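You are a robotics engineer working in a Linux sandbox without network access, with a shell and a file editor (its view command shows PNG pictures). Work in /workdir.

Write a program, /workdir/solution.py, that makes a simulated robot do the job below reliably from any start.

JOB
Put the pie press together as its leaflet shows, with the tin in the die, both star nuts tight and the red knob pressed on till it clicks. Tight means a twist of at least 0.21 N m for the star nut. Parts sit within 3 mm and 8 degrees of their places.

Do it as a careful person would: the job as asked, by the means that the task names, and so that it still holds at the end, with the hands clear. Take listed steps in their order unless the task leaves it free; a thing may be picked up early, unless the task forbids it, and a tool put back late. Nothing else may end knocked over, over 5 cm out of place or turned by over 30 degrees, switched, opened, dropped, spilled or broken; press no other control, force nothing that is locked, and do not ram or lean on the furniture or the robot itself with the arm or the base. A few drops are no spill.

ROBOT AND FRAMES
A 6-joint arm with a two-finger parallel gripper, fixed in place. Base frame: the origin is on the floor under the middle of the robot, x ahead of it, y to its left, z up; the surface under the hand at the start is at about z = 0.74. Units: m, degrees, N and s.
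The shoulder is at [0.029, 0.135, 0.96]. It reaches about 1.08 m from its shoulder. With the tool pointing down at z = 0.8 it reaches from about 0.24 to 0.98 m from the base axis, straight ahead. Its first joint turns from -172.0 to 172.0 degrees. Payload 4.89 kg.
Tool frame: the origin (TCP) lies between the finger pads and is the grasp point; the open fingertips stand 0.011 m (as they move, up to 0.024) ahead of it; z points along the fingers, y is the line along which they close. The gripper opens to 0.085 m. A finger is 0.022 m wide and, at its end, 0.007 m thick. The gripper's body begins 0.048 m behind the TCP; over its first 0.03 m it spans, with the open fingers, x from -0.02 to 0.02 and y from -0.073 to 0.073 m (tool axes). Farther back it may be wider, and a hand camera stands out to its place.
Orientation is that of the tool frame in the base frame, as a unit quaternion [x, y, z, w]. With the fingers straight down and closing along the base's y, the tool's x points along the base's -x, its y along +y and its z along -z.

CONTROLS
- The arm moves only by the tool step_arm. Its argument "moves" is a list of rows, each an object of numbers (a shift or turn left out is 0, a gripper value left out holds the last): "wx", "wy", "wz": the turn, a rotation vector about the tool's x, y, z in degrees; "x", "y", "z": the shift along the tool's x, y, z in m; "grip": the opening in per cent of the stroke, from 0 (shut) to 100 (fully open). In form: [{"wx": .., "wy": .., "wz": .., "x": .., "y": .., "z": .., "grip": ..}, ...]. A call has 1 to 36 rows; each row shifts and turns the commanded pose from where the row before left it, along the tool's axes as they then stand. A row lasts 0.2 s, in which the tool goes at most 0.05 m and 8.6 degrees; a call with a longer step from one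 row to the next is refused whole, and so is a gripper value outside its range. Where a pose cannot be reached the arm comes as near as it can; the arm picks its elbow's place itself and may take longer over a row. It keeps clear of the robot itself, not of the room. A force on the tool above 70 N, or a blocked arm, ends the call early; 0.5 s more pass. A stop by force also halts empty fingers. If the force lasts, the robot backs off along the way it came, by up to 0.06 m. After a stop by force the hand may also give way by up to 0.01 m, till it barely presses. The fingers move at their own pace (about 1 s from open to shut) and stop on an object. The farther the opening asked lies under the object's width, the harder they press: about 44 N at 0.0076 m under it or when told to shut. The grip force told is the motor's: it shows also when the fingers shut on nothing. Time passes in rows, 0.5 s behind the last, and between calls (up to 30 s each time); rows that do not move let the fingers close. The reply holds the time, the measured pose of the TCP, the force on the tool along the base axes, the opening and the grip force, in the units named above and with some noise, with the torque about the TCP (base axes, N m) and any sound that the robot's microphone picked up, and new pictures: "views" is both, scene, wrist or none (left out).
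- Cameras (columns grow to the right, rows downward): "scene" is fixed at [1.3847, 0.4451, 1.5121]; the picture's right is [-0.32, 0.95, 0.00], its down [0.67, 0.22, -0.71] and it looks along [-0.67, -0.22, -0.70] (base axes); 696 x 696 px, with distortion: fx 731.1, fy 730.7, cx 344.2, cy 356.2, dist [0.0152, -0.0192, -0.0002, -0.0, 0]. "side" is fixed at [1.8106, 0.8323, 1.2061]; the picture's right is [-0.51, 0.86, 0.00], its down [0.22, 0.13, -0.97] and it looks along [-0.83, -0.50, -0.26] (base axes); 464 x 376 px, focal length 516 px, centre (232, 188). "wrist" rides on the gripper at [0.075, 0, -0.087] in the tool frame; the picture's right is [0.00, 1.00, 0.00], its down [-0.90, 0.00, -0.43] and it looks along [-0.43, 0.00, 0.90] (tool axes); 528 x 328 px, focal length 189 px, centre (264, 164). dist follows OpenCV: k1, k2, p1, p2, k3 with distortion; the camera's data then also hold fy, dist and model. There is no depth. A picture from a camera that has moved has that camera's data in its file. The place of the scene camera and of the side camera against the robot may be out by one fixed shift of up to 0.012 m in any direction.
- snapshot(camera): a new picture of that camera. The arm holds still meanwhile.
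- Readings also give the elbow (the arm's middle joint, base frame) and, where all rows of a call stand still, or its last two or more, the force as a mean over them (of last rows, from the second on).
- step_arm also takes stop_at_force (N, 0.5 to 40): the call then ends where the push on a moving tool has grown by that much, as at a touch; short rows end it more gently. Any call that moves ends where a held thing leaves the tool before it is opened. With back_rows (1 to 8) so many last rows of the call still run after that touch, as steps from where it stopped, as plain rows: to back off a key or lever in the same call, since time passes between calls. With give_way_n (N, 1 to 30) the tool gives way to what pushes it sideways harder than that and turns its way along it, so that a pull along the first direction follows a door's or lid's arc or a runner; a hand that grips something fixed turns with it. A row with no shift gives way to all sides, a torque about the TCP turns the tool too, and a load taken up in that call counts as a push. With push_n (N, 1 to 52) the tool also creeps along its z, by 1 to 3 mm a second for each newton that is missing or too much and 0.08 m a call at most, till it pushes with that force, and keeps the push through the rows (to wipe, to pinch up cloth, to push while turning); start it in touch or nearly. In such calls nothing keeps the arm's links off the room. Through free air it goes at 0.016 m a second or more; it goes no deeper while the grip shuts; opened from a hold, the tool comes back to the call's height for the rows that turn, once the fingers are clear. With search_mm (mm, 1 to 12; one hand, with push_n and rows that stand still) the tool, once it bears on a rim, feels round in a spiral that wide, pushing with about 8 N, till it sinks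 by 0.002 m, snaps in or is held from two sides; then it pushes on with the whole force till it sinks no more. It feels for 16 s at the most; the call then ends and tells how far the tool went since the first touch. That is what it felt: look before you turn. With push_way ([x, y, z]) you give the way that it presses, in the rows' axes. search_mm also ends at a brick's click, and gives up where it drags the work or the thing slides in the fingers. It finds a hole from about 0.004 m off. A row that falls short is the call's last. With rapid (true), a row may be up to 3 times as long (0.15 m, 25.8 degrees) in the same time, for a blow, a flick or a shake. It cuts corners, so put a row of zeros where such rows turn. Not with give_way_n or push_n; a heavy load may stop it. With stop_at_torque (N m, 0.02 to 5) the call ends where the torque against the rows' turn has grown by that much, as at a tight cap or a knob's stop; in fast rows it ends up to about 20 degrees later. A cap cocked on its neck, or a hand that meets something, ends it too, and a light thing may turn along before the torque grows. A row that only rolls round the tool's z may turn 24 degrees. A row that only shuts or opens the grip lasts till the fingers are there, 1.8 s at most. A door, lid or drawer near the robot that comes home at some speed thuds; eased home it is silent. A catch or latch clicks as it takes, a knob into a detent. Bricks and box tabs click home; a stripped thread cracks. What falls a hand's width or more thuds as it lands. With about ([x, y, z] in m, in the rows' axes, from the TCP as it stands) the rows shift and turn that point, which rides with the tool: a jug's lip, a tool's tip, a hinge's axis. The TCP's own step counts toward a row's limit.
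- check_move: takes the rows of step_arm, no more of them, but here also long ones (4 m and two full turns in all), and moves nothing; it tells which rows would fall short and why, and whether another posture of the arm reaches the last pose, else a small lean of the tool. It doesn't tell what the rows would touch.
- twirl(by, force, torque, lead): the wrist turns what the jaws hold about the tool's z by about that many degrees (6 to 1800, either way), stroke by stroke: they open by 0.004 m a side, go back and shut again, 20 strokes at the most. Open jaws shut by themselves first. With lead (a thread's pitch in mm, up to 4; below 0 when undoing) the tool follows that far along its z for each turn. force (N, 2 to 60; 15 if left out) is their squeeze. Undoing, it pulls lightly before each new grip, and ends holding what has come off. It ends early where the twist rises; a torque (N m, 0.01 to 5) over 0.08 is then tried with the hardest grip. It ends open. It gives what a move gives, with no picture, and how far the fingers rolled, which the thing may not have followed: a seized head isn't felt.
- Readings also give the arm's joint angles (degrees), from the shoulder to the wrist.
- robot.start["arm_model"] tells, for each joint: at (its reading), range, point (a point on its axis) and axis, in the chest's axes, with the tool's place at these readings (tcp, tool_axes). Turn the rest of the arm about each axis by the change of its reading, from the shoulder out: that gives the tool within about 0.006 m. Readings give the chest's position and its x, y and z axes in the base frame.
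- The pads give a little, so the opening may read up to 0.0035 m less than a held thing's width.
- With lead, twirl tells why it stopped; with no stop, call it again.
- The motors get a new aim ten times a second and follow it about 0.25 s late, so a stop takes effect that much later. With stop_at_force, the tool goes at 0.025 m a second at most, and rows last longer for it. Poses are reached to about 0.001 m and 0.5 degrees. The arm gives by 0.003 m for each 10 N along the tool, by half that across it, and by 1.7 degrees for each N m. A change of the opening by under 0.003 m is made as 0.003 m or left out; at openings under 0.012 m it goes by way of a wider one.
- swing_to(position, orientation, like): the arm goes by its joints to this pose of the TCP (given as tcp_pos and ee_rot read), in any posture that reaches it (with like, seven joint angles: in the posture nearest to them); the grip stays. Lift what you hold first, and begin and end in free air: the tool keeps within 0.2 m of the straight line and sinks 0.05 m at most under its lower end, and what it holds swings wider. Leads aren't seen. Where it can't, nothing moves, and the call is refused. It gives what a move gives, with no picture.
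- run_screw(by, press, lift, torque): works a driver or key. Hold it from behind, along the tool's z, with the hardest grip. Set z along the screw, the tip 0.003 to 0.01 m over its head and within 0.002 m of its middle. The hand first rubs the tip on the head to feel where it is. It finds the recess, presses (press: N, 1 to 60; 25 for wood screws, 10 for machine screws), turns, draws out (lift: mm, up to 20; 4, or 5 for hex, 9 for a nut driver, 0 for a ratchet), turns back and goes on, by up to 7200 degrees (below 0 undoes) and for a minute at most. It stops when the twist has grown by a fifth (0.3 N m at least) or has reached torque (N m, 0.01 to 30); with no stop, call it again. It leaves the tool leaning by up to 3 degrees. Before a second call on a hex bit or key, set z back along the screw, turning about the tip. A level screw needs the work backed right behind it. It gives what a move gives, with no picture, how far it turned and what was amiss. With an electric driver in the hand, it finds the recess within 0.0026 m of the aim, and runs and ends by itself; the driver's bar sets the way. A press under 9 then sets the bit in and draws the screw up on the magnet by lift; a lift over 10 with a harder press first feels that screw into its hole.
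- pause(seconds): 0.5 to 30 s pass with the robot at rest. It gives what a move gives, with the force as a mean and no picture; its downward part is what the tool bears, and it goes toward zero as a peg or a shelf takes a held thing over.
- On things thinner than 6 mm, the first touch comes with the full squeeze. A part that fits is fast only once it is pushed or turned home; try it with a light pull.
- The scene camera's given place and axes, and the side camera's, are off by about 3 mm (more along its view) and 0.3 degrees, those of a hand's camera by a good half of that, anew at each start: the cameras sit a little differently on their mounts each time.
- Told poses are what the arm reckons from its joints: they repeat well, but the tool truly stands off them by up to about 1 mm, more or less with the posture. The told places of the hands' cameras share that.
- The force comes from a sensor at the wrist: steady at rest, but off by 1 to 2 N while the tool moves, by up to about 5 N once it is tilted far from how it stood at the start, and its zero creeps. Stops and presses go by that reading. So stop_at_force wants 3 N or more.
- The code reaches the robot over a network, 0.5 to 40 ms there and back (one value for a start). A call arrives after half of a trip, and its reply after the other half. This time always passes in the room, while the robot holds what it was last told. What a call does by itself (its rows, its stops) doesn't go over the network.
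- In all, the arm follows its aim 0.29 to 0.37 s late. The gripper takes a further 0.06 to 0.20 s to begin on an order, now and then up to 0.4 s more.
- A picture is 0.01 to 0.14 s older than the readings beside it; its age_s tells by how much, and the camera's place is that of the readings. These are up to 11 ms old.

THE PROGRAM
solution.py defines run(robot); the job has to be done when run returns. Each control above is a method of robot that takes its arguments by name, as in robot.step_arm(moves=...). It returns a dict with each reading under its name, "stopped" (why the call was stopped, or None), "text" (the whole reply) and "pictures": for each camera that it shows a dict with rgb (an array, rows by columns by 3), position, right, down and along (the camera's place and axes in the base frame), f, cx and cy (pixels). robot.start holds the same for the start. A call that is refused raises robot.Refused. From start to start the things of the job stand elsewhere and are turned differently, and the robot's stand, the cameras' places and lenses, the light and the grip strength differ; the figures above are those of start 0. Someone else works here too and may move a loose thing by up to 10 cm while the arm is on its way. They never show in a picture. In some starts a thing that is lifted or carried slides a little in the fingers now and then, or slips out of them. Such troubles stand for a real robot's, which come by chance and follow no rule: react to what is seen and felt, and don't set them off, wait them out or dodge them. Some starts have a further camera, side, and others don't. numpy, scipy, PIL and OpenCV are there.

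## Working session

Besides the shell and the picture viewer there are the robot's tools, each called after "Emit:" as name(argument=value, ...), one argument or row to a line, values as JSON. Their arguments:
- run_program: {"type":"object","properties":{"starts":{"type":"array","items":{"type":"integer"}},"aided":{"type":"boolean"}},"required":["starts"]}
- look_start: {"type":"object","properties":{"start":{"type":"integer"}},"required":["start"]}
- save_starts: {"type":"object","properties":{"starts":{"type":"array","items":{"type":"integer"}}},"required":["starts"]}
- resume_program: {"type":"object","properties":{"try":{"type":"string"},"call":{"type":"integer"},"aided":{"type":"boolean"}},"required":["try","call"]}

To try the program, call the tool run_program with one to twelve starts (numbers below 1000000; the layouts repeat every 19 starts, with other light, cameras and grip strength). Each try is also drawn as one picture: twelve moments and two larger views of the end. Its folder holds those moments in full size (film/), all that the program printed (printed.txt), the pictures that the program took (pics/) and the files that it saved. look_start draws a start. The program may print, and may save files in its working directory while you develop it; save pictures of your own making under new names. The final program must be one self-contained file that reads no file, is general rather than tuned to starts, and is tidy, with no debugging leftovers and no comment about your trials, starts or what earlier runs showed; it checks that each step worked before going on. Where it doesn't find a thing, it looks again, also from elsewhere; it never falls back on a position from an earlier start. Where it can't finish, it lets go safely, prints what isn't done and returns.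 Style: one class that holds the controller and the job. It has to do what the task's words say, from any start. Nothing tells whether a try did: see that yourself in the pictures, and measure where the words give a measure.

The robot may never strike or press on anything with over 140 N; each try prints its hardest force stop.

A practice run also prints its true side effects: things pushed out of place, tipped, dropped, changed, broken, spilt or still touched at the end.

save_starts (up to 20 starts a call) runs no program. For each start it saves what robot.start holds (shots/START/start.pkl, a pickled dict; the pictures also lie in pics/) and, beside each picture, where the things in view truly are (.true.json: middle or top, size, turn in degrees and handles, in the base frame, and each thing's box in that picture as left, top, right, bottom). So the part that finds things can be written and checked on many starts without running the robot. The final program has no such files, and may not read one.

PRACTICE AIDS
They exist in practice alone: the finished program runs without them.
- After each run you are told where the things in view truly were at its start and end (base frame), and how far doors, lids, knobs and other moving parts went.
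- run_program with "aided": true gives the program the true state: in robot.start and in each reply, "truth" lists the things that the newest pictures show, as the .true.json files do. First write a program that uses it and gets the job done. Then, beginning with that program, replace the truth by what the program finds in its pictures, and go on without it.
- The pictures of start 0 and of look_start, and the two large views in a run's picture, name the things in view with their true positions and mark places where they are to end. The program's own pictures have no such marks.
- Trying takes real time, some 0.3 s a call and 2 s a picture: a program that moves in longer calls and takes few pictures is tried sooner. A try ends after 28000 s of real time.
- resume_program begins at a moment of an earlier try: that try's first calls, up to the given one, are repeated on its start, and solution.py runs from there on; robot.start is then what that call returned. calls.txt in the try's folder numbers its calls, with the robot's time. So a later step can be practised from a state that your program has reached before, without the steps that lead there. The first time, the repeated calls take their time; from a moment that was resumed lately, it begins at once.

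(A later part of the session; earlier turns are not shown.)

```bash
cd /workdir; sed -n 420,806p solution.py
```

```text
    return np.clip((values - zero) / (one - zero), 0, 1)


def colours(view):
    """For each colour, how well each pixel has it, judged against the wood of the table."""
    if not hasattr(view, 'colours'):
        red, green, blue = np.moveaxis(np.log(view.rgb + 6), -1, 0)
        tones = np.stack([red - green, blue - green, green])
        wood = (tones[0] > 0.1) & (tones[0] < 0.45) & (tones[1] < -0.18) & (tones[1] > -0.62) & (tones[2] > 4)
        typical = np.median(tones[:, wood], axis=1) if wood.sum() > 500 else np.array([0.24, -0.35, 4.95])
        warm, cool, bright = (tones - typical[:, None, None]).astype(np.float32)
        maps = dict(green=ramp(warm, -0.29, -0.37), red=ramp(warm, 0.2, 0.35), brass=ramp(cool, -0.17, -0.32))
        plain = (1 - maps['green']) * (1 - maps['red']) * (1 - maps['brass'])
        maps['grey'] = plain * ramp(cool, 0.1, 0.22)
        maps['light'] = maps['grey'] * ramp(bright, -0.8, -0.5)
        maps['dark'] = plain * ramp(bright + np.minimum(0.22 - cool, 0.2) * 2, -0.15, -0.55)
        maps['wood'] = (plain - maps['grey']) * ramp(bright, -1.1, -0.7)
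        rows, columns = np.mgrid[:view.rgb.shape[0], :view.rgb.shape[1]]
        rays = np.dstack([(np.dstack([columns, rows]) - view.centre) / view.focal, np.ones(rows.shape)])[::2, ::2]
        maps['open'] = cv2.erode(cv2.resize(in_sight(view, rays).astype(np.float32), rows.shape[::-1]), None)
        view.colours = maps
    return view.colours


def colour_at(views, colour, points):
    """How well a two-dimensional array of points has a colour, over the views, and how well they are seen."""
    total, weight = 0.0, 1e-9
    for view in views:
        local = apply(inverse(view.camera), points)
        pixels = project(view, local)
        sharpness = np.minimum(view.focal[0] * MM / np.maximum(np.linalg.norm(local, axis=-1), 0.02), 0.8) ** 2
        seen = sample(colours(view)['open'], pixels) * (local[..., 2] > 0.02) * sharpness
        total, weight = total + seen * sample(colours(view)[colour], pixels), weight + seen
    return (total / weight).astype(np.float32), weight


def level_grid(centre, radius, step, height):
    ticks = np.arange(-round(radius / step), round(radius / step) + 1) * step
    x, y = np.meshgrid(ticks + centre[0], ticks + centre[1])
    return np.dstack([x, y, np.full(x.shape, height)])


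def footprint(model, frame, step):
    """A kernel that weighs what a shape covers from above against a band round it."""
    pieces = [np.vstack(solid.edges)[:, :3] for solid in model.solids if not solid.walls]
    pieces += [np.vstack([circle(20) * radius + (x, 0, height) for radius, height in ends]) * MM
               for solid in model.solids for x, *ends in solid.walls]
    half = int((np.abs(apply(frame, model.edges[:, :3])[:, :2]).max() + 0.012) / step) + 2
    inner = np.zeros((2 * half + 1,) * 2, np.uint8)
    for piece in pieces:
        corners = np.round((apply(frame, piece)[:, :2] / step + half) * 16).astype(np.int32)
        cv2.fillConvexPoly(inner, cv2.convexHull(corners), 1, shift=4)
    away = ndimage.distance_transform_edt(1 - inner) * step
    band = (away > 0.003) & (away < 0.012)
    return (inner / inner.sum() - band / band.sum()).astype(np.float32)


def peaks(scores, count, spacing, least):
    """The rows and columns of the best local maxima."""
    rows, columns = np.nonzero((scores == ndimage.maximum_filter(scores, int(spacing) | 1)) & (scores > least))
    found = []
    for k in np.argsort(-scores[rows, columns]):
        if len(found) < count and all(np.hypot(rows[k] - r, columns[k] - c) > spacing / 2 for r, c in found):
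            found.append((rows[k], columns[k]))
    return found


def scan(model, views, place, spans, covers=()):
    """The unknowns, on a grid within spans of zero, at which a shape's edges meet the clearest edges."""
    axes = [np.linspace(-span, span, count) for span, count in spans]
    grid = np.stack(np.meshgrid(*axes), axis=-1).reshape(-1, len(spans))
    nudges = np.array([span / 10 for span, _ in spans])
    total, count = np.zeros(len(grid)), 1
    for view in views:
        points, pixels, normals = outline_in(view, model, place(0 * nudges, view), covers)
        if len(points) > 5:
            some = slice(None, None, len(points) // 150 + 1)
            flows = [project(view, apply(place(step, view), points[some])) - pixels[some] for step in np.diag(nudges)]
            tried = pixels[some, None] + np.einsum('tk,kpc->ptc', grid / nudges, flows)
            total += edge_strength(view, tried, normals[some])[0].sum(axis=0)
            count += len(tried)
    return grid[total.argmax()], total.max() / count


def refine(kind, views, guesses, span=0.005, covers=()):
    """The pose of a part that rests near one of the guesses, the share of its edges confirmed, and their number."""
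    model, period = SHAPES[kind], LOOKS[kind][2]
    turn = 7.0 if is_long(kind) or 5 < tilt_of(guesses[0]) < 175 else 5.0 if period else 0.01
    spans = [(span, 11), (span, 11), (turn, 5 if turn > 5 else 2)]

    def placer(start):
        return lambda x, view: inverse(view.camera) @ moved(kind, start, (x[0], x[1], 0), (0, 0, x[2]))

    def best_of(starts):
        scans = [(*scan(model, views, placer(start), spans, covers), start) for start in starts]
        x, _, start = max(scans, key=lambda item: item[1])
        return moved(kind, start, (x[0], x[1], 0), (0, 0, x[2]))
    start = best_of(guesses)
    if period == 60:
        start = best_of([start @ pose(turn=(0, 0, angle)) for angle in range(0, 60, 10)])
    x, share, count = fit(model, views, placer(start), (0.003, 0.003, turn), (2.5, 1.5, 1.5), covers)
    return moved(kind, start, (x[0], x[1], 0), (0, 0, x[2])), share, count


def fit_freely(kind, views, guess, covers=()):
    """Like refine, for a part that may lie at any height and slant."""
    x = fit(SHAPES[kind], views, lambda y, view: inverse(view.camera) @ moved(kind, guess, y[:3], y[3:]),
            [0.006] * 3 + [10] * 3, (8, 6, 4, 3, 2, 1.5, 1.5), covers)[0]
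    return moved(kind, guess, x[:3], x[3:])


def identify(kind, views, guess, covers):
    """A part's pose near a guess, at rest and free, each with the share of its edges that two views confirm."""
    def confirmed(frame):
        fits = [fit(SHAPES[kind], [view], lambda x, _: inverse(view.camera) @ shifted(frame, x), [0.0003] * 3,
                    (1.5, 1.5), covers) for view in views]
        return sorted(share * min(count / 25, 1) for _, share, count in fits)[-2]
    resting, free = refine(kind, views, [guess], 0.002, covers)[0], fit_freely(kind, views, guess, covers)
    return [(confirmed(resting), resting), (confirmed(free) - 0.04, free)]


def candidates(kind, views, centre, radius, level, tilt=0, count=5, step=0.0025, covers=()):
    """Where a part may lie at this tilt on a level within radius of centre: (merit, pose), the best first."""
    colour, height, _ = LOOKS[kind]
    lie = lying(kind, (tilt, 0, 0) if is_long(kind) else (0, tilt, 0)) if tilt else pose()
    outline = apply(lie, SHAPES[kind].edges[:, :3])
    height = 0.7 * outline[:, 2].max() if tilt else height * MM
    grid = level_grid(centre, radius + np.abs(outline[:, :2]).max() + 0.015, step, level + height)
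    image = colour_at(views, 'grey' if tilt and colour == 'light' else colour, grid)[0]
    yaws = np.arange(0, 180, 6) if is_long(kind) else np.arange(0, 360, 15) if tilt % 180 else np.zeros(1)
    scores = np.array([cv2.filter2D(image, -1, footprint(SHAPES[kind], pose(turn=(0, 0, yaw)) @ lie, step))
                       for yaw in yaws])
    best = scores.max(axis=0) * (np.linalg.norm(grid[..., :2] - centre[:2], axis=-1) < radius)
    found = []
    for row, column in peaks(best, count, 0.03 / step, 0.2):
        likely = yaws[scores[:, row, column] >= best[row, column] * (1 if is_long(kind) else 0.75)]
        guesses = [standing(*grid[row, column, :2], level, yaw) @ lie for yaw in likely]
        near = sorted((view for view in views if in_sight(view, apply(inverse(view.camera), grid[row, column]))),
                      key=lambda view: np.linalg.norm(view.camera[:3, 3] - grid[row, column]) / view.focal[0])[:3]
        frame, share, edges = refine(kind, near, guesses, 0.006, covers)
        if edges > 20:
            foot = apply(frame, SHAPES[kind].edges[outline[:, 2] < 0.007, :3])
            around = foot + 0.012 * unit((foot - middle(kind, frame)) * (1, 1, 0))
            on_wood = ramp(colour_at(near, 'wood', around[None])[0].mean(), 0.1, 0.35)
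            found.append((share * min(best[row, column] / 0.45, 1) * (0.6 + 0.4 * on_wood), frame))
    return sorted(found, key=lambda item: -item[0])


def on_leaflet(across, up):
    """Points of the leaflet's slanted face, in a frame under the red disc of its last panel."""
    across, up = (np.ravel(values) for values in np.meshgrid(across, up))
    return np.column_stack([across - 120, (up - 50) * 0.454, up * 0.891]) * MM


LEAFLET_COLOURS = [('red', on_leaflet((113, 120, 127), (42, 50, 58))),
                   ('green', on_leaflet((60, 70, 170, 180), (21, 27, 74, 80))),
                   ('grey', on_leaflet((-205, 50, 191, 203), (20, 35, 50, 65, 80, 120, 160))),
                   ('grey', on_leaflet(np.arange(-110, 201, 15), (9,))),
                   ('wood', on_leaflet(np.arange(-200, 201, 20), (0,)) - (0, 0.004, 0))]


def find_leaflet(views, centre):
    """The leaflet's pose, or None."""
    def best_of(frames):
        scores = np.mean([colour_at(views, colour, np.array([apply(frame, points) for frame in frames]))[0].mean(1)
                          for colour, points in LEAFLET_COLOURS], axis=0)
        return scores.max(), frames[scores.argmax()]
    grid = level_grid(centre, 0.6, 0.004, TABLE + 0.0445)
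    discs = peaks(ndimage.uniform_filter(colour_at(views, 'red', grid)[0], 5), 8, 8, 0.3)
    if not discs:
        return None
    score, frame = best_of([standing(*grid[disc][:2], TABLE, yaw) for disc in discs for yaw in range(0, 360, 3)])
    for size in (0.003, 0.001):
        steps = np.arange(-2, 3) * size
        score, frame = best_of([frame @ standing(x, y, 0, turn * 400) for x in steps for y in steps for turn in steps])
    return frame if score > 0.6 else None


def find_base(views, centre, radius):
    """The pose of the press's base, or None."""
    found = candidates('base', views, centre, radius, TABLE, step=0.005)
    return found[0][1] if found and found[0][0] > 0.4 else None


# ---------------------------------------------------------------------------- reach and clearance

SHOULDER = np.array([0.06, 0.0, 0.96])
UPPER_ARM, FOREARM, SIDESTEP, WRIST, HAND = 0.425, 0.392, 0.134, 0.1, 0.242
ARM_RADIUS = 0.041
HAND_EXTRAS = np.array([[(56, -22, -125), (102, 22, -78)], [(-56, -36, -160), (102, 36, -110)],
                        [(-56, -36, -160), (40, 36, -78)]]) * MM


def down(position, yaw, lean=0.0):
    """A tool pose with the fingers down. At yaw 0 they close along y, and a lean points them ahead."""
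    return standing(*position, yaw) @ pose(turn=(0, 180 - lean, 0))


def heading(tool):
    return np.degrees(np.arctan2(-tool[0, 1], tool[1, 1]))


def bearing(point):
    """The angle of the arm's first joint with its wrist over this point."""
    x, y = point[:2] - SHOULDER[:2]
    return np.degrees(np.arctan2(y, x) - np.arcsin(min(SIDESTEP / np.hypot(x, y), 1)))


def posture(tool):
    """The arm with its tool at this pose: its spare reach, its wrist's roll and the axes of its links."""
    wrist = tool[:3, 3] - HAND * tool[:3, 2]
    angle = bearing(wrist)
    left = pose(turn=(0, 0, angle))[:3, 1]
    back = unit(np.cross(left, tool[:3, 2]))
    bend = wrist + WRIST * back
    line = bend - SIDESTEP * left - SHOULDER
    length = np.linalg.norm(line)
    along = (length ** 2 + UPPER_ARM ** 2 - FOREARM ** 2) / (2 * length)
    elbow = SHOULDER + unit(line) * along + np.cross(unit(line), left) * np.sqrt(max(UPPER_ARM ** 2 - along ** 2, 0))
    links = [(tool[:3, 3] - 0.15 * tool[:3, 2], wrist), (wrist, bend), (bend, SHOULDER + line - 0.013 * left),
             (SHOULDER + line, elbow)]
    return Record(spare=UPPER_ARM + FOREARM - length, cramped=np.linalg.norm((wrist - SHOULDER)[:2]) < 0.27,
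                  bearing=angle, roll=np.degrees(np.arctan2(back @ tool[:3, 1], back @ tool[:3, 0])), links=links)


def within_reach(tool):
    """The pose, drawn in toward the robot as far as is needed to reach it."""
    inward = unit((SHOULDER - tool[:3, 3]) * (1, 1, 0))
    for _ in range(60):
        if posture(tool).spare > 0.008:
            break
        tool = shifted(tool, 0.005 * inward)
    return tool


def between(start, goal, step, turn=8.0):
    """Poses from start to goal, at most step and turn apart, that keep the wrist's roll within its range."""
    a, b = posture(start), posture(goal)
    swing = wrap(b.bearing - a.bearing) + b.roll - a.roll
    rest = turn_of(inverse(start) @ pose(turn=(0, 0, -swing)) @ goal)
    shift = goal[:3, 3] - start[:3, 3]
    count = int(max(np.linalg.norm(shift) / step, (abs(swing) + np.linalg.norm(rest)) / turn)) + 1
    poses = []
    for share in np.arange(1, count + 1) / count:
        poses.append(pose(turn=(0, 0, swing * share)) @ start @ pose(turn=rest * share))
        poses[-1][:3, 3] = start[:3, 3] + shift * share
    return poses


def bulk(width, load):
    """The whole hand with what it holds, as boxes in the tool frame."""
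    return np.concatenate([hand_boxes(width), HAND_EXTRAS] + ([] if load is None else [[load]]))


def lowest(tool, width, load=None):
    return tool[2, 3] + (bulk(width, load) * tool[2, :3]).min(axis=1).sum(axis=1).min()


def clearance(tool, width, points, load=None):
    """How far the hand, the arm and what is held (a box in the tool frame) stay from the points."""
    boxes = bulk(width, load)
    local = apply(inverse(tool), points)
    local = local[np.all((local > boxes.min(axis=(0, 1)) - 0.03) & (local < boxes.max(axis=(0, 1)) + 0.03), axis=1)]
    outside = np.maximum(np.maximum(boxes[:, None, 0] - local, local - boxes[:, None, 1]), 0)
    gap = np.sqrt((outside ** 2).sum(axis=-1).min(initial=0.03 ** 2))
    high = points[points[:, 2] > tool[2, 3] + 0.04]
    for a, b in posture(tool).links if len(high) else ():
        share = np.clip((high - a) @ (b - a) / ((b - a) @ (b - a)), 0, 1)
        gap = min(gap, np.linalg.norm(high - a - share[:, None] * (b - a), axis=1).min() - ARM_RADIUS)
    return gap


def skin(model):
    """Points spread over a shape's outside."""
    points = [model.edges[::2, :3]]
    for x, (r0, z0), (r1, z1) in (wall for solid in model.solids for wall in solid.walls):
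        for share in np.arange(6, z1 - z0, 6) / (z1 - z0):
            points.append((circle(1)[::2] * (r0 + share * (r1 - r0)) + (x, 0, z0 + share * (z1 - z0))) * MM)
    return np.vstack(points)


def core(model):
    """Points spread through a shape's material."""
    ticks = [np.arange(values.min(), values.max(), 0.002) for values in model.edges[:, :3].T]
    points = np.stack(np.meshgrid(*ticks), axis=-1).reshape(-1, 3)
    return points[contains(model, points)]


SKINS = {kind: skin(model) for kind, model in SHAPES.items()}
CORES = {kind: core(model) for kind, model in SHAPES.items()}
LEAFLET_FACE = on_leaflet(np.linspace(-210, 210, 36), np.linspace(4, 301, 26))
LEAFLET_ENDS = on_leaflet((-210, 210), np.linspace(4, 301, 26))
LEAFLET_DEPTHS = np.outer(0.17 - 0.22 * LEAFLET_ENDS[:, 2] - LEAFLET_ENDS[:, 1], (0, 1, 0))
LEAFLET_SKIN = np.vstack([LEAFLET_FACE] + [LEAFLET_ENDS + LEAFLET_DEPTHS * share for share in np.arange(1, 9) / 8])


def unknown_things(views, centre, known):
    """Points on the likely top of whatever covers the table, apart from the known point sets."""
    step = 0.01
    grid = level_grid(centre, 0.55, step, TABLE)
    looks = [colour_at([view], 'wood', grid) for view in views]
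    clear = (np.max([share * (weight > 1e-3) for share, weight in looks], axis=0) > 0.6).astype(np.uint8)
    for points in known:
        hull = cv2.convexHull(np.round((points[:, :2] - grid[0, 0, :2]) / step).astype(np.int32))
        cv2.polylines(cv2.fillConvexPoly(clear, hull, 1), [hull], True, 1, 4)
    inland = ndimage.distance_transform_edt(1 - clear) * step
    return (grid + UP * np.minimum(2 * inland, 0.26)[..., None])[(inland > 0.015) & (inland < 0.16)]


def buried(kind, frame, things):
    """The share of a part's material that would lie inside other things, given as (kind, pose)."""
    inside = [contains(SHAPES[other], apply(inverse(where) @ frame, CORES[kind])) for other, where in things]
    return np.any(inside, axis=0).sum() / max(len(CORES[kind]), 1)


def overlap(a, b):
    """Whether two point sets cover the same ground."""
    return cv2.intersectConvexConvex(*(cv2.convexHull(p[:, :2].astype(np.float32) / MM) for p in (a, b)))[0] > 40


# ---------------------------------------------------------------------------- setting parts upright

# In mm: each part's greatest width, and the heights between which it has it.
GIRTHS = {'die': (59.6, 8, 36), 'tin': (48, 12, 20.4), 'plate': (58, 0, 8), 'punch': (43.2, 20, 36),
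          'sleeve': (23.3, 0, 42.7), 'crosshead': (32, 0, 15.6), 'bush': (29.3, 12, 22), 'nut': (31.5, 5, 16),
          'collar': (25.3, 0, 12), 'knob': (39.5, 17, 28)}
LEANS = range(-50, 41, 5)   # beyond these, the camera or the wrist comes too near the table
CANT = 35                   # a flat part on its edge falls over when it is let go at this slant
PLAY = 0.012                # how much wider than a part the fingers open


def pinches(kind, frame):
    """Where a part can be pinched as it lies: the line of closing, its width there, and points for the pads."""
    axis, height = frame[:3, 2], SHAPES[kind].height
    width, low, high = np.array(GIRTHS[kind]) * MM
    if is_long(kind):
        lines = [frame[:3, 1]] if abs(frame[2, 1]) < 0.6 else []
    else:
        lines = [unit(np.cross(axis, UP))] if abs(axis[2]) < 0.97 else circle(1)[:10] @ frame[:3, :3].T
    ways = [(line, width, apply(frame, np.linspace(UP * low, UP * high, 20))) for line in lines]
    if abs(axis[2]) < 0.6 and height < 0.05:
        ways.append((axis, height, middle(kind, frame) + np.linspace(-UP, UP, 20) * width / 2))
    return ways


def releases(kind, hold, tilt, lean):
    """The ways to let go of a part that was taken at this tilt with this lean: (cost, the hand's attitude)."""
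    if is_long(kind) and abs(hold[1, 2]) > 0.7:
        return [(0, down((0, 0, 0), 0) @ pose(turn=(CANT, 0, 0)))] if lean == 0 else []
    ways = []
    for last in LEANS:
        attitude = down((0, 0, 0), 0, last)
        left = tilt_of(attitude @ hold)
        left = min(left, 180 - left) if kind in ('plate', 'crosshead', 'sleeve', 'collar') else left
        strain = (lean ** 2 + last ** 2) / 900
        if left < 16:
            ways.append((strain + 0.2 * left, attitude))
        elif tilt > 120 and abs(left - 90) < 11:
            ways.append((strain + 0.2 * abs(left - 90) + 10, attitude))
        elif last == lean:
            ways.append((strain + 35, attitude))
    return ways


def turning_holds(kind, frame):
    """Ways to turn a part toward upright, or at least to move it: (cost, hold, width, its lie afterwards)."""
    floor = apply(frame, SHAPES[kind].edges[:, :3])[:, 2].min()
    asides, depths = (np.ravel(values) * MM for values in np.meshgrid(np.arange(-10, 11, 2), np.arange(-8, 15)))
    for line, width, band in pinches(kind, frame):
        shifts = np.column_stack([asides, 0 * asides, depths - fingertip(width)])
        for closing, lean in ((sign * line, lean) for sign in (1, -1) for lean in LEANS):
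            tool, downward = pose(band.mean(axis=0)), unit(closing * closing[2] - UP)
            tool[:3, :3] = np.column_stack([np.cross(closing, downward), closing, downward])
            tool = tool @ pose(turn=(0, -lean, 0))
            hold, local = inverse(tool) @ frame, apply(inverse(tool), band) - shifts[:, None]
            on_pads = (np.abs(local[..., 0]) < 0.0105) & (local[..., 2] < fingertip(width) - 0.0015)
            contact = np.minimum(on_pads.mean(axis=1) * np.linalg.norm(band[-1] - band[0]), 0.016)
            for cost, attitude in releases(kind, hold, tilt_of(frame), lean):
                lie = lying(kind, turn_of(attitude @ hold))
                room = np.min([lowest(end, width + play) + shifts @ end[2, :3] for play in (0, PLAY)
                               for end in (shifted(tool, -UP * floor), lie @ inverse(hold))], axis=0)
                merit = np.where(room > 0.0015, contact - 0.1 * np.abs(asides) + 0.05 * np.minimum(room, 0.004), 0)
                best = merit.argmax()
                if merit[best] > 0.002:
                    yield cost + 8 - 500 * contact[best], pose(-shifts[best]) @ hold, width, lie
```

```bash
cd /workdir; sed -n 1,350p src/g_job.py
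```

```text
# ---------------------------------------------------------------------------- the job

# In mm: the width across the fingers, how far their tips reach below the part's top, and the height of its
# underside above the table where it enters the press, where it comes to rest, and where it is home.
PARTS = {kind: Record(width=width * MM, depth=depth * MM, mouth=mouth * MM, rest=rest * MM, home=home * MM)
         for kind, width, depth, mouth, rest, home in [
             ('die', 60, 15, 25, 19, 19), ('tin', 50.5, 5, 55, 33.7, 33.7), ('plate', 58, 6.5, 140, 54.8, 54.8),
             ('punch', 12, 50, 63, 34.7, 34.7), ('sleeve', 23.3, 20, 140, 62.8, 62.8),
             ('crosshead', 32, 13, 140, 106.2, 106.2), ('bush', 29.3, 8.5, 159, 110.2, 110.2),
             ('nut', 31.5, 10, 140, 129.3, 121.9), ('collar', 25.3, 10, 159, 132.2, 132.2),
             ('knob', 39.5, 20, 159, 147.7, 146.7)]}
# The leaflet's steps: a part, and its place along the line of the posts (mm).
STEPS = [('die', 0), ('tin', 0), ('plate', 0), ('punch', 0), ('sleeve', POST), ('sleeve', -POST), ('crosshead', 0),
         ('bush', 0), ('nut', POST), ('nut', -POST), ('collar', 0), ('knob', 0)]

HIGH = TABLE + 0.31     # at this height the hand is above everything on the table
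PRESS_TOP = 0.159       # above the table
PLATE_REST = 0.012      # the height of the bars on which the plate is laid out
LEDGES = (0, 0.012, 0.02, 0.034, 0.055, 0.063, 0.071, 0.106, 0.122)   # heights at which a fallen part may lie
HOVER = 0.06            # the hand looks at a part from this far above its grip
SQUEEZE = 0.006         # how much narrower than a part the fingers are told to shut
PITCH = 0.00125         # of the posts' thread
ROLL = 162              # how far the wrist may roll to either side
TWIST = 0.35            # N m, to which the nuts are tightened
LEAST_TWIST = 0.26      # N m, which will do where the fingers slip round a nut before that


class PiePress:
    """Drives the robot through the leaflet's steps.

    A loose part's pose is in the base frame, a fitted part's in the frame of the press. A held part has a hold,
    which is its pose in the tool frame.
    """

    def __init__(self, robot):
        self.robot = robot
        self.mount = CAMERA_MOUNT
        self.base = self.leaflet = self.held = self.bench = None
        self.loose, self.fitted, self.bumps = [], [], []
        self.unknown = np.zeros((0, 3))
        self.twist, self.clicked = 0.0, False
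        self.read(robot.start)
        self.aim = self.tool

    # ------------------------------------------------------------------------ moving

    def read(self, reply):
        """Takes in a reply: the tool's pose, whether a held part has slipped out, and what was heard."""
        self.reading = reply
        self.tool = pose(reply['tcp_pos'], Rotation.from_quat(reply['ee_rot']).as_rotvec(degrees=True))
        self.width = reply['grip_width']
        if self.held and reply['grip_force'] < 4 and self.width < self.held.width - 0.003:
            self.held = None
        sounds = ' '.join(line for line in reply['text'].splitlines() if line.startswith('heard'))
        self.clicked |= 'snap' in sounds or 'click' in sounds
        return reply

    def follow(self, poses, opening=None, **options):
        """Runs through the poses from the present aim. Returns whether it got through without a stop."""
        for first in range(0, len(poses), 36):
            rows = []
            for goal in poses[first:first + 36]:
                step, self.aim = inverse(self.aim) @ goal, goal
                rows.append({key: round(float(value), 7) for key, value in zip(
                    ('x', 'y', 'z', 'wx', 'wy', 'wz'), (*step[:3, 3], *turn_of(step)))})
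            if opening is not None:
                rows[0]['grip'] = per_cent(opening)
            if self.read(self.robot.step_arm(moves=rows, **options))['stopped']:
                return False
        return True

    def glide(self, poses, opening=None):
        """A move through free air, after which the aim is checked against the measured pose."""
        done = self.follow(poses, opening)
        miss = inverse(self.aim) @ self.tool
        trust = 0.3 if done and np.linalg.norm(miss[:3, 3]) < 0.002 and np.linalg.norm(turn_of(miss)) < 1 else 1
        self.aim = self.aim @ pose(miss[:3, 3] * trust, turn_of(miss) * trust)
        return done

    def move(self, goal, step=0.02):
        return self.glide(between(self.aim, goal, step))

    def rise(self, height):
        return self.move(within_reach(shifted(self.aim, UP * height)), 0.01)

    def descent(self, level, step):
        return between(self.aim, shifted(self.aim, UP * (level - self.aim[2, 3])), step)

    def lower(self, level, step):
        """Sinks till the TCP is at this level. Returns whether a touch stopped it first."""
        if self.follow(self.descent(level, step), stop_at_force=5):
            return False
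        self.aim = shifted(self.aim, UP * (self.tool[2, 3] - self.aim[2, 3]))
        return True

    def ease_down(self, level):
        """Sinks to a level in short goes, giving way to the sides, as long as nothing bears against it."""
        free = self.reading['ft_force'][2]
        for stage in np.linspace(self.aim[2, 3], level, int((self.aim[2, 3] - level) / 0.012) + 2)[1:]:
            done = self.follow(self.descent(stage, 0.0015), give_way_n=2)
            self.aim = self.tool
            if not done or self.reading['ft_force'][2] > free + 6:
                break

    def push(self, force, **options):
        """Bears straight down with a force, from a touch."""
        way = [float(value) for value in -self.aim[2, :3]]
        self.read(self.robot.step_arm(moves=[{}] * 5, push_n=force, push_way=way, **options))
        self.aim = shifted(self.aim, self.tool[:3, 3] - self.aim[:3, 3])

    def roll(self, angle, lead=0.0, **options):
        """Turns about the tool's axis, following a lead. Returns how far it went, and whether it was stopped."""
        start, before = self.aim, posture(self.tool).roll
        shares = np.linspace(0, angle, int(abs(angle) / 23) + 2)[1:]
        if self.follow([start @ pose((0, 0, lead * a / 360), (0, 0, a)) for a in shares], **options):
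            return angle, False
        angle = before - posture(self.tool).roll
        self.aim = start @ pose((0, 0, lead * angle / 360), (0, 0, angle))
        return angle, True

    def grip(self, opening):
        self.read(self.robot.step_arm(moves=[dict(grip=per_cent(opening))]))

    def clamp(self, width, squeeze=SQUEEZE):
        """Shuts the fingers on something of this width. Returns whether they met it."""
        self.grip(width - squeeze)
        return abs(self.width - width) < 0.0035 and self.reading['grip_force'] > 4

    def standing_things(self, without=None):
        """The kinds and poses of the press and of the parts that are not in the hand."""
        things = [('base', self.base)] if self.base is not None else []
        things += [(part.kind, self.base @ part.pose) for part in self.fitted if part is not without]
        return things + [(part.kind, part.pose) for part in self.loose if part is not without]

    def obstacles(self, without=None):
        """Point sets on all that the hand has to keep clear of."""
        points = [apply(frame, SKINS[kind]) for kind, frame in self.standing_things(without)]
        return points + self.bumps + ([apply(self.leaflet, LEAFLET_SKIN)] if self.leaflet is not None else [])

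    def overstep(self, tool):
        """How far the arm would reach into the space behind the leaflet, which stands with its back to the wall."""
        if self.leaflet is None:
            return 0.0
        return max(apply(inverse(self.leaflet), np.vstack(posture(tool).links[:3]))[:, 1].max() - 0.125, 0.0)

    def travel(self, goal, opening=None):
        """Goes up, across and down to a pose, no higher than it takes to clear everything."""
        points = np.vstack(self.obstacles() + [np.zeros((1, 3))])
        width, load = max(self.width, opening or 0), None
        if self.held:
            outline = apply(self.held.hold, SKINS[self.held.kind])
            load = (outline.min(axis=0), outline.max(axis=0) + (0, 0, PARTS[self.held.kind].depth))
        start = max(self.aim[2, 3], goal[2, 3])
        for height in np.arange(start, max(start, HIGH + (0.15 if self.held else 0.03)) + 0.01, 0.02):
            up, over = (within_reach(shifted(end, UP * (height - end[2, 3]))) for end in (self.aim, goal))
            if all(lowest(way, width, load) > TABLE + 0.035 and clearance(way, width, points, load) > 0.016
                   for way in [up] + between(up, over, 0.02)):
                break
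        rising, onward = between(self.aim, up, 0.025), between(up, over, 0.035) + between(over, goal, 0.025)
        if width > self.width + 0.003 and height > self.aim[2, 3] + 0.005:
            return self.glide(rising) and self.glide(onward, opening)
        return self.glide(rising + onward, opening)

    # ------------------------------------------------------------------------ finding the work

    def look(self):
        """A view from the wrist camera."""
        self.read(self.robot.step_arm(moves=[{}], views='wrist'))
        view = make_view(self.reading['pictures']['wrist'], width=self.width)
        view.tool = view.camera @ inverse(CAMERA_MOUNT)
        view.tool[:3, 3] = self.tool[:3, 3]
        view.camera = view.tool @ self.mount
        return view

    def look_over(self, point, height, turn=0, lean=0):
        """A view with the open hand at a height above the table over a point, or as far above that as is safe."""
        tool = within_reach(down((*point[:2], TABLE + height), bearing(point) + turn, lean))
        while self.overstep(tool):
            tool = within_reach(shifted(tool, -0.01 * self.leaflet[:3, 1]))
        points = np.vstack(self.obstacles() + [self.unknown])
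        while tool[2, 3] < HIGH and clearance(tool, STROKE, points) < 0.018:
            tool = within_reach(shifted(tool, UP * 0.02))
        self.travel(tool, STROKE)
        return self.look()

    def look_round(self, point, height):
        return [self.look_over(point, height, turn, 10) for turn in (-120, 0, 120)]

    def covers(self, without=None):
        """The shapes near the hand that may hide something."""
        return [(SHAPES[kind], frame) for kind, frame in self.standing_things(without) if apart(frame, self.tool) < 0.2]

    def find_press(self):
        """Finds the press in the scene, or else from round the hand. Returns views from high above it."""
        here, rough = self.tool[:3, 3], [make_view(self.robot.start['pictures']['scene'])]
        for _ in range(3):
            guess = find_base(rough, here, 0.6)
            if guess is not None:
                spot, outward = guess[:3, 3], unit((guess[:3, 3] - SHOULDER) * (1, 1, 0))
                views = [self.look_over(spot + along * outward, HIGH - TABLE) for along in (-0.2, 0, 0.2)]
                self.base = find_base(views, spot, 0.35)
                if self.base is not None:
                    return views
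            rough = [self.look_over(here, HIGH - TABLE, turn) for turn in (0, 120, -120)]
        raise RuntimeError('the press was not found')

    def survey(self):
        """Finds the press and the leaflet, calibrates the wrist camera on the press, and finds the parts."""
        views = self.find_press()
        centre = self.base[:3, 3]
        self.leaflet = find_leaflet(views, centre)
        views += [self.look_over(centre, 0.175, turn, lean)
                  for turn, lean in ((0, 25), (70, 0), (140, 0), (0, -22), (-70, 0), (-140, 0))]
        self.calibrate(views)
        self.take_stock(views)
        bars = [apply(part.pose, SKINS['plate']) - UP * PLATE_REST for part in self.loose if part.kind == 'plate']
        self.unknown = np.vstack([unknown_things(views, centre, self.obstacles())] + bars)
        for kind in self.missing():
            self.search(kind)
        self.bench = [part.pose[:2, 3] for part in self.loose] + list(apply(self.base, SKINS['base'])[::50, :2])

    def calibrate(self, views):
        """Fits the place of the press and the seat of the wrist camera together."""
        def place(x, view):
            return inverse(view.tool @ CAMERA_MOUNT @ pose(x[4:7], x[7:])) @ self.base @ standing(*x[:4])
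        x, share, _ = fit(SHAPES['base'], views, place, [0.005, 0.005, 0.0003, 2] + [0.003] * 3 + [0.25] * 3,
                          (5, 3, 2, 1.5, 1.5))
        if share < 0.5:
            raise RuntimeError('the press could not be measured')
        self.base, self.mount = self.base @ standing(*x[:4]), CAMERA_MOUNT @ pose(x[4:7], x[7:])
        for view in views:
            view.camera = view.tool @ self.mount

    def measure_press(self, views):
        """The pose of the press as the views show it near its known pose, and the share of its edges confirmed."""
        covers = [(SHAPES[part.kind], self.base @ part.pose) for part in self.fitted]
        covers += [(SHAPES[self.held.kind], self.tool @ self.held.hold)] if self.held else []

        def place(x, view):
            return inverse(view.camera) @ self.base @ standing(x[0], x[1], 0, x[2])
        x, share, _ = fit(SHAPES['base'], views, place, (0.003, 0.003, 2), covers=covers)
        return self.base @ standing(x[0], x[1], 0, x[2]), share

    def check_press(self):
        """Looks whether the press has been moved, and notes where it now stands."""
        views = self.look_round(self.base[:3, 3], 0.25)
        if self.measure_press(views)[1] < 0.5:
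            found = find_base(views, self.base[:3, 3], 0.15)
            if found is not None:
                self.base = standing(*found[:2, 3], self.base[2, 3],
                                     yaw_of(self.base) + wrap(yaw_of(found) - yaw_of(self.base), 180))
        frame, share = self.measure_press(views + self.look_round(self.base[:3, 3], 0.175))
        if share < 0.4:
            raise RuntimeError('the press is no longer where it stood')
        if apart(frame, self.base) > 0.0007 or abs(yaw_of(inverse(self.base) @ frame)) > 0.4:
            self.base = frame

    def missing(self):
        """The kinds of the parts whose whereabouts are not known."""
        kinds = [kind for kind, _ in STEPS]
        for part in self.fitted + self.loose:
            kinds.remove(part.kind)
        return kinds

    def take_stock(self, views):
        """Notes the parts that stand on the table in the views, the clearest first."""
        found = [(merit, kind, frame) for kind in PARTS for merit, frame in candidates(
            kind, views, self.base[:3, 3], 0.55, self.base[2, 3] + (PLATE_REST if kind == 'plate' else 0))]
        for merit, kind, frame in sorted(found, key=lambda item: -item[0]):
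            if merit > 0.42 and kind in self.missing() and not any(
                    overlap(apply(frame, SKINS[kind]), points) for points in self.obstacles()):
                self.loose.append(Record(kind=kind, pose=frame, doubted=False))

    def in_the_way(self, kind, clear):
        """The things that rule out a part where they stand. One that shows clearly may have knocked others aside."""
        things = self.standing_things()
        firm = len(things) - len(self.loose)
        return things[:firm] + [thing for thing in things[firm:] if thing[0] == kind or not clear]

    def is_known(self, kind, frame, clear):
        """Whether what seems to be a part at this pose is in fact a part that is known."""
        return any(np.linalg.norm(middle(kind, frame) - middle(*thing)) < 0.012
                   for thing in self.in_the_way(kind, clear)[1:])

    def could_lie(self, kind, frame, clear):
        """Whether there is room for a part at this pose, above the table and outside the things that are known."""
        return (apply(frame, SKINS[kind])[:, 2].min() > self.base[2, 3] - 0.0025
                and buried(kind, frame, self.in_the_way(kind, clear)) < 0.05 and not self.is_known(kind, frame, clear))

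    def is_open(self, spot):
        """Whether the hand can get to a spot on the table."""
        tools = [down(spot + UP * HOVER, bearing(spot), lean) for lean in (-30, 0, 30)]
        return any(posture(tool).spare > 0 and not posture(tool).cramped and not self.overstep(tool) for tool in tools)

    def likely_spots(self, kind):
        """Looks round the hand, then round the press, and yields where a part may lie: a spot and a radius."""
        centre, here, views, tried = self.base[:3, 3], self.tool[:3, 3], [], []
        looks = [(here, 0.2, turn, 0) for turn in (0, 120, -120)]
        looks += [(centre + 0.25 * pose(turn=(0, 0, bearing(centre) + turn))[:3, 0], 0.2, 0, 0 if turn else 20)
                  for turn in (-60, 0, 60, 120, 180, -120)]
        for look, least in zip(looks, (0.55, 0.5, 0.4, 0.4, 0.4, 0.4, 0.35, 0.3, 0.22)):
            views.append(self.look_over(*look))
            found = [item for tilt in LIES[kind] for area in ((centre, 0.6), (centre, 0.3), (here, 0.18))
                     for item in candidates(kind, views, *area, centre[2], tilt)]
            for merit, frame in sorted(found, key=lambda item: -item[0]):
                if (merit > least and self.is_open(frame[:3, 3]) and not self.is_known(kind, frame, merit > 0.45)
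                        and all(apart(frame, other) > 0.025 for other in tried)):
                    tried.append(frame)
                    yield middle(kind, frame), 0.04
            if len(views) == 3:
                yield centre, 0.12
        for along in (-POST, 0, POST):
            yield apply(self.base, (along * MM, 0, 0)), 0.06

    def examine(self, kind, spot, radius):
        """Looks closely at a spot from three sides, and yields how well a part shows at poses there, level by level."""
        views, covers = self.look_round(spot, max(0.055 + 0.8 * size_of(kind), 1.5 * radius)), self.covers()
        for level in self.base[2, 3] + np.array(LEDGES):
            guesses = [guess for tilt in LIES[kind] for merit, guess in candidates(
                kind, views, spot, radius, level, tilt, 2, covers=covers) if merit > 0.1]
            yield [(share, frame) for guess in guesses for share, frame in identify(kind, views, guess, covers)
                   if self.could_lie(kind, frame, share > 0.56)]

    def search(self, kind):
        """Finds a part that is not where it was, on the table or on the press. Returns whether it did."""
        share, frame = 0.42, None
        for found in (found for spot in self.likely_spots(kind) for found in self.examine(kind, *spot)):
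            share, frame = max([(share, frame)] + found, key=lambda item: item[0])
            if share > 0.54:
                break
        if frame is not None:
            self.loose.append(Record(kind=kind, pose=settled(kind, frame, self.base[2, 3]), doubted=False))
        return frame is not None

    def recover(self, kind):
        """Finds a missing part, and looks again for the loose parts that stood where it now lies."""
        if not self.search(kind):
            raise RuntimeError(f'the {kind} was not found')
        ground = apply(self.loose[-1].pose, SKINS[kind])
        for part in [part for part in self.loose[:-1] if overlap(apply(part.pose, SKINS[part.kind]), ground)]:
            self.loose = [other for other in self.loose if other is not part]
            if not self.search(part.kind):
                self.loose.insert(0, part)

    # ------------------------------------------------------------------------ planning

    def cost(self, tool, width, points):
        """How unwelcome a pose and the straight way up from it are; infinite where they can't be had."""
        arm = posture(tool)
        spare = min(arm.spare, posture(shifted(tool, UP * HOVER)).spare)
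```

```bash
cd /workdir; sed -n 350,690p src/g_job.py
```

```text
        spare = min(arm.spare, posture(shifted(tool, UP * HOVER)).spare)
        if spare < 0.008 or arm.cramped or abs(arm.roll) > ROLL or self.overstep(tool):
            return np.inf
        gap = min(clearance(shifted(tool, UP * height), width, points) for height in (0, 0.02, HOVER))
        if gap < 0.001:
            return np.inf
        return (40 * max(1 - gap / 0.016, 0) ** 2 + 6 * max(1 - spare / 0.025, 0) + abs(arm.roll) / 90
                + 4 * (1 - max(clearance(tool, width, self.unknown), 0) / 0.03))

    def plan_release(self, part, hold, place):
        """The cost of the best way to bring a part to its place, and its pose on the press for that."""
        points = np.vstack(self.obstacles(part))
        frames = [place @ pose(turn=(0, 0, yaw)) for yaw in range(0, 360, 180 if is_long(part.kind) else 15)]
        above = UP * (0.015 if part.kind == 'tin' else 0)
        costs = [self.cost(shifted(self.base @ frame, above) @ inverse(hold), PARTS[part.kind].width + PLAY, points)
                 for frame in frames]
        return min(costs), frames[int(np.argmin(costs))]

    def plan_grasp(self, part, place):
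        """The best hold in which a part can go straight to its place, or None."""
        facts, top, long = PARTS[part.kind], SHAPES[part.kind].height, is_long(part.kind)
        if tilt_of(part.pose) > (25 if long else 1):
            return None
        points, best, chosen = np.vstack(self.obstacles(part)), np.inf, None
        for lean in (0, 5, -5, 10, -10, 15, -15, 20, 25, 30, 35, 40):
            depth = min(facts.depth, top - 0.0015 - 0.011 * np.sin(np.radians(abs(lean))))
            for aside in (0, 0.009, -0.009, 0.018, -0.018) if long else (0,):
                tool = down((aside, 0, top - depth), 0, lean) @ pose((0, 0, -fingertip(facts.width)))
                cost = (1 + long) * (abs(lean) / 3 + (lean != 0)) + abs(aside) * 500
                if cost < best:
                    cost += self.plan_release(part, inverse(tool), place)[0]
                for yaw in range(0, 360, 180 if long else 15) if cost < best else ():
                    turned = pose(turn=(0, 0, yaw)) @ tool
                    total = cost + self.cost(part.pose @ turned, facts.width + PLAY, points)
                    if total < best:
                        best, chosen = total, inverse(turned)
        return chosen

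    def free_spots(self, points):
        """The roomiest spots between these points, on the part of the table where the parts were laid out."""
        grid = level_grid(self.base[:3, 3], 0.4, 0.02, self.base[2, 3])
        some = np.vstack([points, self.unknown])[::4]
        room = (np.linalg.norm(grid[:, :, None, :2] - some[:, :2], axis=-1) - 0.2 * (some[:, 2] - TABLE)).min(axis=-1)
        return [grid[peak] for peak in peaks(room * (spatial.Delaunay(self.bench).find_simplex(grid[..., :2]) >= 0),
                                             8, 3, 0.015)]

    def plan_setting_down(self, kind, hold, width, lie, points):
        """The cost of the best free spot for a held part that is to lie so, and its pose there."""
        ground, best, chosen = spatial.cKDTree(np.vstack([points, self.unknown])[:, :2]), np.inf, None
        for frame in (standing(*spot, yaw) @ lie for spot in self.free_spots(points) for yaw in range(0, 360, 30)):
            gap = ground.query(apply(frame, SKINS[kind])[:, :2])[0].min()
            cost = 150 * max(0.06 - gap, 0)
            if gap > 0.008 and cost < best:
                cost += self.cost(frame @ inverse(hold), width + PLAY, points)
                if 70 < tilt_of(frame) < 110 and not is_long(kind):
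                    toward_top = np.degrees(np.arctan2(frame[1, 2], frame[0, 2]))
                    cost += min(self.cost(down(middle(kind, frame) + UP * 0.01, toward_top, -45), STROKE, points), 20)
                if cost < best:
                    best, chosen = cost, frame
        return best, chosen

    def plan_turn(self, part):
        """A hold and a width for a part as it lies, and the hand's pose that sets it down nearer to upright."""
        points, own = np.vstack(self.obstacles(part)), apply(part.pose, SKINS[part.kind])
        ways = []
        for cost, hold, width, lie in turning_holds(part.kind, part.pose):
            tool = part.pose @ inverse(hold)
            if min(clearance(shifted(tool, UP * height), width + PLAY, own) for height in (0, 0.015, 0.03)) > 0.002:
                ways.append((cost + self.cost(tool, width + PLAY, points), hold, width, lie))
        best, chosen = np.inf, None
        for cost, hold, width, lie in sorted(ways, key=lambda way: way[0])[:24]:
            if cost < best - 5:
                more, frame = self.plan_setting_down(part.kind, hold, width, lie, points)
                if cost + more < best:
                    best, chosen = cost + more, (hold, width, frame @ inverse(hold))
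        if chosen is None:
            raise RuntimeError(f'the {part.kind} lies where the hand cannot take it')
        return chosen

    # ------------------------------------------------------------------------ picking and putting down

    def confirm(self, part, view):
        """Whether a part that is about to be taken is where it was; if so, its pose is measured anew."""
        frame, share, count = refine(part.kind, [view], [part.pose], 0.004, self.covers(part))
        if share < 0.33 or count < 15:
            return False
        if part.kind == 'nut':  # the hand need not follow the turn of its lobes
            part.hold = part.hold @ pose(turn=turn_of(inverse(part.pose) @ frame) * UP)
        part.pose = frame
        return True

    def pick(self, part, hold, width):
        """Takes a loose part up. Returns whether it is in the hand; if not, it counts as missing."""
        part.hold, part.width = hold, width
        arrived = self.travel(shifted(part.pose @ inverse(hold), UP * HOVER), width + PLAY)
        if arrived and self.confirm(part, self.look()):
            goal = part.pose @ inverse(part.hold)
            self.move(shifted(goal, UP * (HOVER - 0.008)))
            if self.lower(goal[2, 3], 0.004) and self.tool[2, 3] > goal[2, 3] + 0.0015:
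                tips = [(0, side * (self.width / 2 + 0.004), fingertip(self.width)) for side in (1, -1)]
                self.bumps.append(apply(self.tool, tips))
            elif self.confirm(part, self.look()):
                if self.clamp(width) and self.confirm(part, view := self.look()):
                    part.hold = shifted(part.hold, (inverse(view.tool) @ part.pose - part.hold)[:3, 3] * (1, 0, 1))
                    part.first_view, self.held, self.bumps = view, part, []
                else:
                    self.grip(width + PLAY)
            self.rise(goal[2, 3] + HOVER - self.aim[2, 3])
        self.loose = [other for other in self.loose if other is not part]
        return self.held is not None

    def follow_slide(self, view):
        """Notes how far the held part has slid down in the fingers. Returns whether it still shows as it was held."""
        part = self.held

        def place(x, _):
            return inverse(self.mount) @ part.hold @ pose(-UP * x[0])
        ((before,), clear, _), ((now,), share, _) = (fit(SHAPES[part.kind], [some], place, (0.003,))
                                                     for some in (part.first_view, view))
        if share > 0.7 * clear and now - before > 0.0015:
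            part.hold = part.hold @ pose(-UP * (now - before))
        return share > 0.7 * clear

    def let_go(self):
        width, self.held = self.held.width, None
        self.grip(width + PLAY)

    def set_down(self, goal):
        """Sets the held part down by feel, with the hand near this pose."""
        self.travel(shifted(goal, UP * (0.02 + PARTS[self.held.kind].depth)))
        if self.held:
            self.lower(goal[2, 3] - 0.008, 0.0015)
        if self.held:
            self.let_go()
            self.move(self.aim @ pose((0, 0, -0.015)), 0.005)
            self.rise(HOVER - 0.015)

    def turn_part(self, part):
        """Moves a part to a free spot, and as near to upright as one turn of the hand gets it."""
        hold, width, goal = self.plan_turn(part)
        if self.pick(part, hold, width):
            self.set_down(goal)

    # ------------------------------------------------------------------------ fitting

    def insert(self, place):
        """Brings the held part to its place, and lets it go if it comes to rest there. Returns the place as felt."""
        part, facts = self.held, PARTS[self.held.kind]
        frame = self.plan_release(part, part.hold, place)[1]
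        above = max(facts.mouth + facts.depth, PRESS_TOP) + 0.012 - facts.rest
        arrived, view = self.travel(shifted(self.base @ frame @ inverse(part.hold), UP * above)), self.look()
        if not (arrived and self.held):
            return frame
        if not (self.follow_slide(view) and self.measure_press([view])[1] > 0.45 or part.doubted):
            part.doubted = True
            return frame
        goal = self.base @ frame @ inverse(part.hold)
        mouth = goal[2, 3] + facts.mouth - facts.rest
        tips = apply(goal, [(x, 0, fingertip(facts.width)) for x in (-0.011, 0.011)])[:, 2].min()
        end = goal[2, 3] + (self.base[2, 3] + facts.mouth - tips if part.kind == 'tin' else 0)
        self.move(shifted(goal, UP * (above - 0.005)), 0.005)
        if not self.lower(mouth + 0.004, 0.004):
            self.feel_in(end, mouth)
        if self.held and self.tool[2, 3] < end + 0.0025:
            frame = shifted(frame, (inverse(self.base) @ self.tool @ part.hold - frame)[:3, 3] * (1, 1, 0))
            self.let_go()
        self.rise(goal[2, 3] + above - self.aim[2, 3] if self.held else 0.05)
        return frame

    def feel_in(self, end, mouth):
        """Sinks the held part into its place. A long one is let slide on the posts, a round one feels for its hole."""
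        if is_long(self.held.kind):
            if not self.lower(mouth - 0.008, 0.0015):
                self.ease_down(end + 0.005)
                self.lower(end - 0.005, 0.0015)
            return
        for _ in range(4):
            self.lower(end - 0.005, 0.0015)
            if not self.held or self.tool[2, 3] < end + 0.0025:
                return
            self.push(8, search_mm=3.5)

    def shows_in_place(self, part, views, least=0.5):
        """Whether the views show a part at its pose on the press, and no more than 3 mm too high."""
        frame, covers, fits = self.base @ part.pose, self.covers(part), []
        for yaw in range(0, 60, 10) if part.kind == 'nut' else (0,):
            def place(x, view, yaw=yaw):
                return inverse(view.camera) @ frame @ standing(x[1], x[2], x[0], yaw + x[3])
            x, share, _ = fit(SHAPES[part.kind], views, place, (0.003, 0.0004, 0.0004, 3), covers=covers)
            fits.append((share, x[0]))
        share, height = max(fits)
        return share > least and height < 0.003

    def sits(self, part):
        """Whether a part shows at its pose on the press, from where the hand is or else from three sides.

        One that slipped out of the fingers has to show more clearly than one that was let go where it came to rest.
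        """
        top = apply(self.base @ part.pose, UP * SHAPES[part.kind].height)
        least = 0.43 if self.width > PARTS[part.kind].width else 0.56
        return (self.shows_in_place(part, [self.look()], least)
                or self.shows_in_place(part, self.look_round(top, top[2] - TABLE + 0.055), least))

    def fit_part(self, kind, along):
        """Brings a part to its place, from wherever it is and however it lies."""
        place, press_in_doubt = standing(along * MM, 0, PARTS[kind].rest), False
        for _ in range(12):
            if kind in self.missing():
                self.recover(kind)
            part = [part for part in self.loose if part.kind == kind][-1]
            if press_in_doubt:
                self.check_press()
            hold, press_in_doubt = self.plan_grasp(part, place), False
            if hold is None:
                self.turn_part(part)
            elif self.pick(part, hold, PARTS[kind].width):
                placed, press_in_doubt = Record(kind=kind, pose=self.insert(place)), True
                if self.held:
                    self.set_down(part.pose @ inverse(part.hold))
                    self.loose.append(part)
                elif apart(self.tool, self.base @ place) < 0.05 and self.sits(placed):
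                    self.fitted.append(placed)
                    return
        raise RuntimeError(f'the {kind} would not go into its place')

    # ------------------------------------------------------------------------ nuts and knob

    def take_nut(self, nut):
        """Brings the open hand round a nut on its post, with the wrist wound back."""
        facts = PARTS['nut']
        for checked in (False, True):
            tips = (self.base @ nut.pose)[:3, 3] + UP * (SHAPES['nut'].height - facts.depth)
            goal = down(tips + UP * fingertip(facts.width), bearing(tips) + ROLL)
            self.travel(shifted(goal, UP * 0.04), facts.width + PLAY)
            if checked or self.shows_in_place(nut, [self.look()]):
                self.move(shifted(goal, UP * 0.03))
                if not self.lower(goal[2, 3], 0.004):
                    return
                self.rise(0.04)
            self.check_press()
        raise RuntimeError('the hand does not fit round a nut')

    def clamp_nut(self, squeeze):
        if not self.clamp(PARTS['nut'].width, squeeze):
            raise RuntimeError('a nut is not on its post')

    def run_down(self, nut):
        """Spins a nut down its thread, stroke by stroke, as far as the crosshead."""
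        facts, stalls = PARTS['nut'], 0
        self.take_nut(nut)
        while stalls < 3 and (left := (nut.pose[2, 3] - facts.home) / PITCH * 360) > 1:
            self.roll(posture(self.aim).roll - ROLL)
            self.clamp_nut(0.004)
            angle, stopped = self.roll(min(left, 2 * ROLL), PITCH, stop_at_torque=0.15)
            nut.pose[2, 3] -= PITCH * angle / 360
            stalls += stopped
            self.grip(facts.width + 0.009)
        self.rise(0.04)
        if nut.pose[2, 3] > facts.home + 0.0025:
            raise RuntimeError('a nut binds before it is down')

    def nip_up(self, nut):
        """Turns a nut a little further in small steps. Returns the greatest twist that it bore at rest."""
        self.take_nut(nut)
        zero, twist = self.reading['moment'][2], 0.0
        self.clamp_nut(0.012)
        for _ in range(10):
            if twist < TWIST:
                self.follow([self.aim @ pose((0, 0, PITCH * angle / 360), (0, 0, angle)) for angle in (2, 4, 4)])
                twist = max(twist, self.reading['moment'][2] - zero)
        self.grip(PARTS['nut'].width + 0.009)
        self.rise(0.04)
        return twist

    def tighten_nuts(self):
        """Runs both nuts down, then tightens them by turns, which keeps the crosshead level."""
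        nuts, twists = [part for part in self.fitted if part.kind == 'nut'], [0.0]
        for nut in nuts[::-1]:
            self.run_down(nut)
        for nut in nuts[::-1] * 20:
            twists.append(self.nip_up(nut))
            if min(twists[-2:]) >= TWIST or min(twists[-4:]) >= LEAST_TWIST:
                self.twist = min(twists[-2:])
                return
        raise RuntimeError('the nuts do not get tight')

    def press_knob(self, knob):
        """Presses the knob with the shut fingertips, harder each time, till it clicks."""
        top = (self.base @ knob.pose)[:3, 3] + UP * (SHAPES['knob'].height + fingertip(0))
        goal = down(top, heading(self.aim))
        self.grip(0)
        self.travel(shifted(goal, UP * 0.02))
        self.move(shifted(goal, UP * 0.008))
        self.lower(goal[2, 3] - 0.006, 0.001)
        for force in (20, 35, 45, 52, 52):
            if not self.clicked:
                self.push(force)
        if not self.clicked:
            raise RuntimeError('the knob did not click')

    # ------------------------------------------------------------------------ the whole job

    def assemble(self):
        self.survey()
        for kind, along in STEPS:
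            self.clicked = False
            self.fit_part(kind, along)
            if kind == 'nut' and along < 0:
                self.tighten_nuts()
        self.press_knob(self.fitted[-1])

    def withdraw(self):
        """Puts down whatever is in the hand, and takes the hand clear of the work."""
        if self.held:
            self.set_down(self.held.pose @ inverse(self.held.hold))
        elif self.reading['grip_force'] > 4 and self.width > 0.004:
            self.grip(self.width + PLAY)
        self.rise(max(HIGH - self.aim[2, 3], 0.01))

    def run(self):
        try:
            self.assemble()
            print(f'The pie press is put together: both nuts bore {self.twist:.2f} N m or more, and the knob clicked.')
        except Exception as trouble:
            undone = [f'fit the {kind}' for kind, _ in STEPS[len(self.fitted):]]
            undone += ['tighten the nuts'] * (not self.twist) + ['press the knob home']
            print(f'Stopped: {trouble}. Not done: {", ".join(undone)}.')
            self.aim = self.tool
        self.withdraw()


def run(robot):
    PiePress(robot).run()
```

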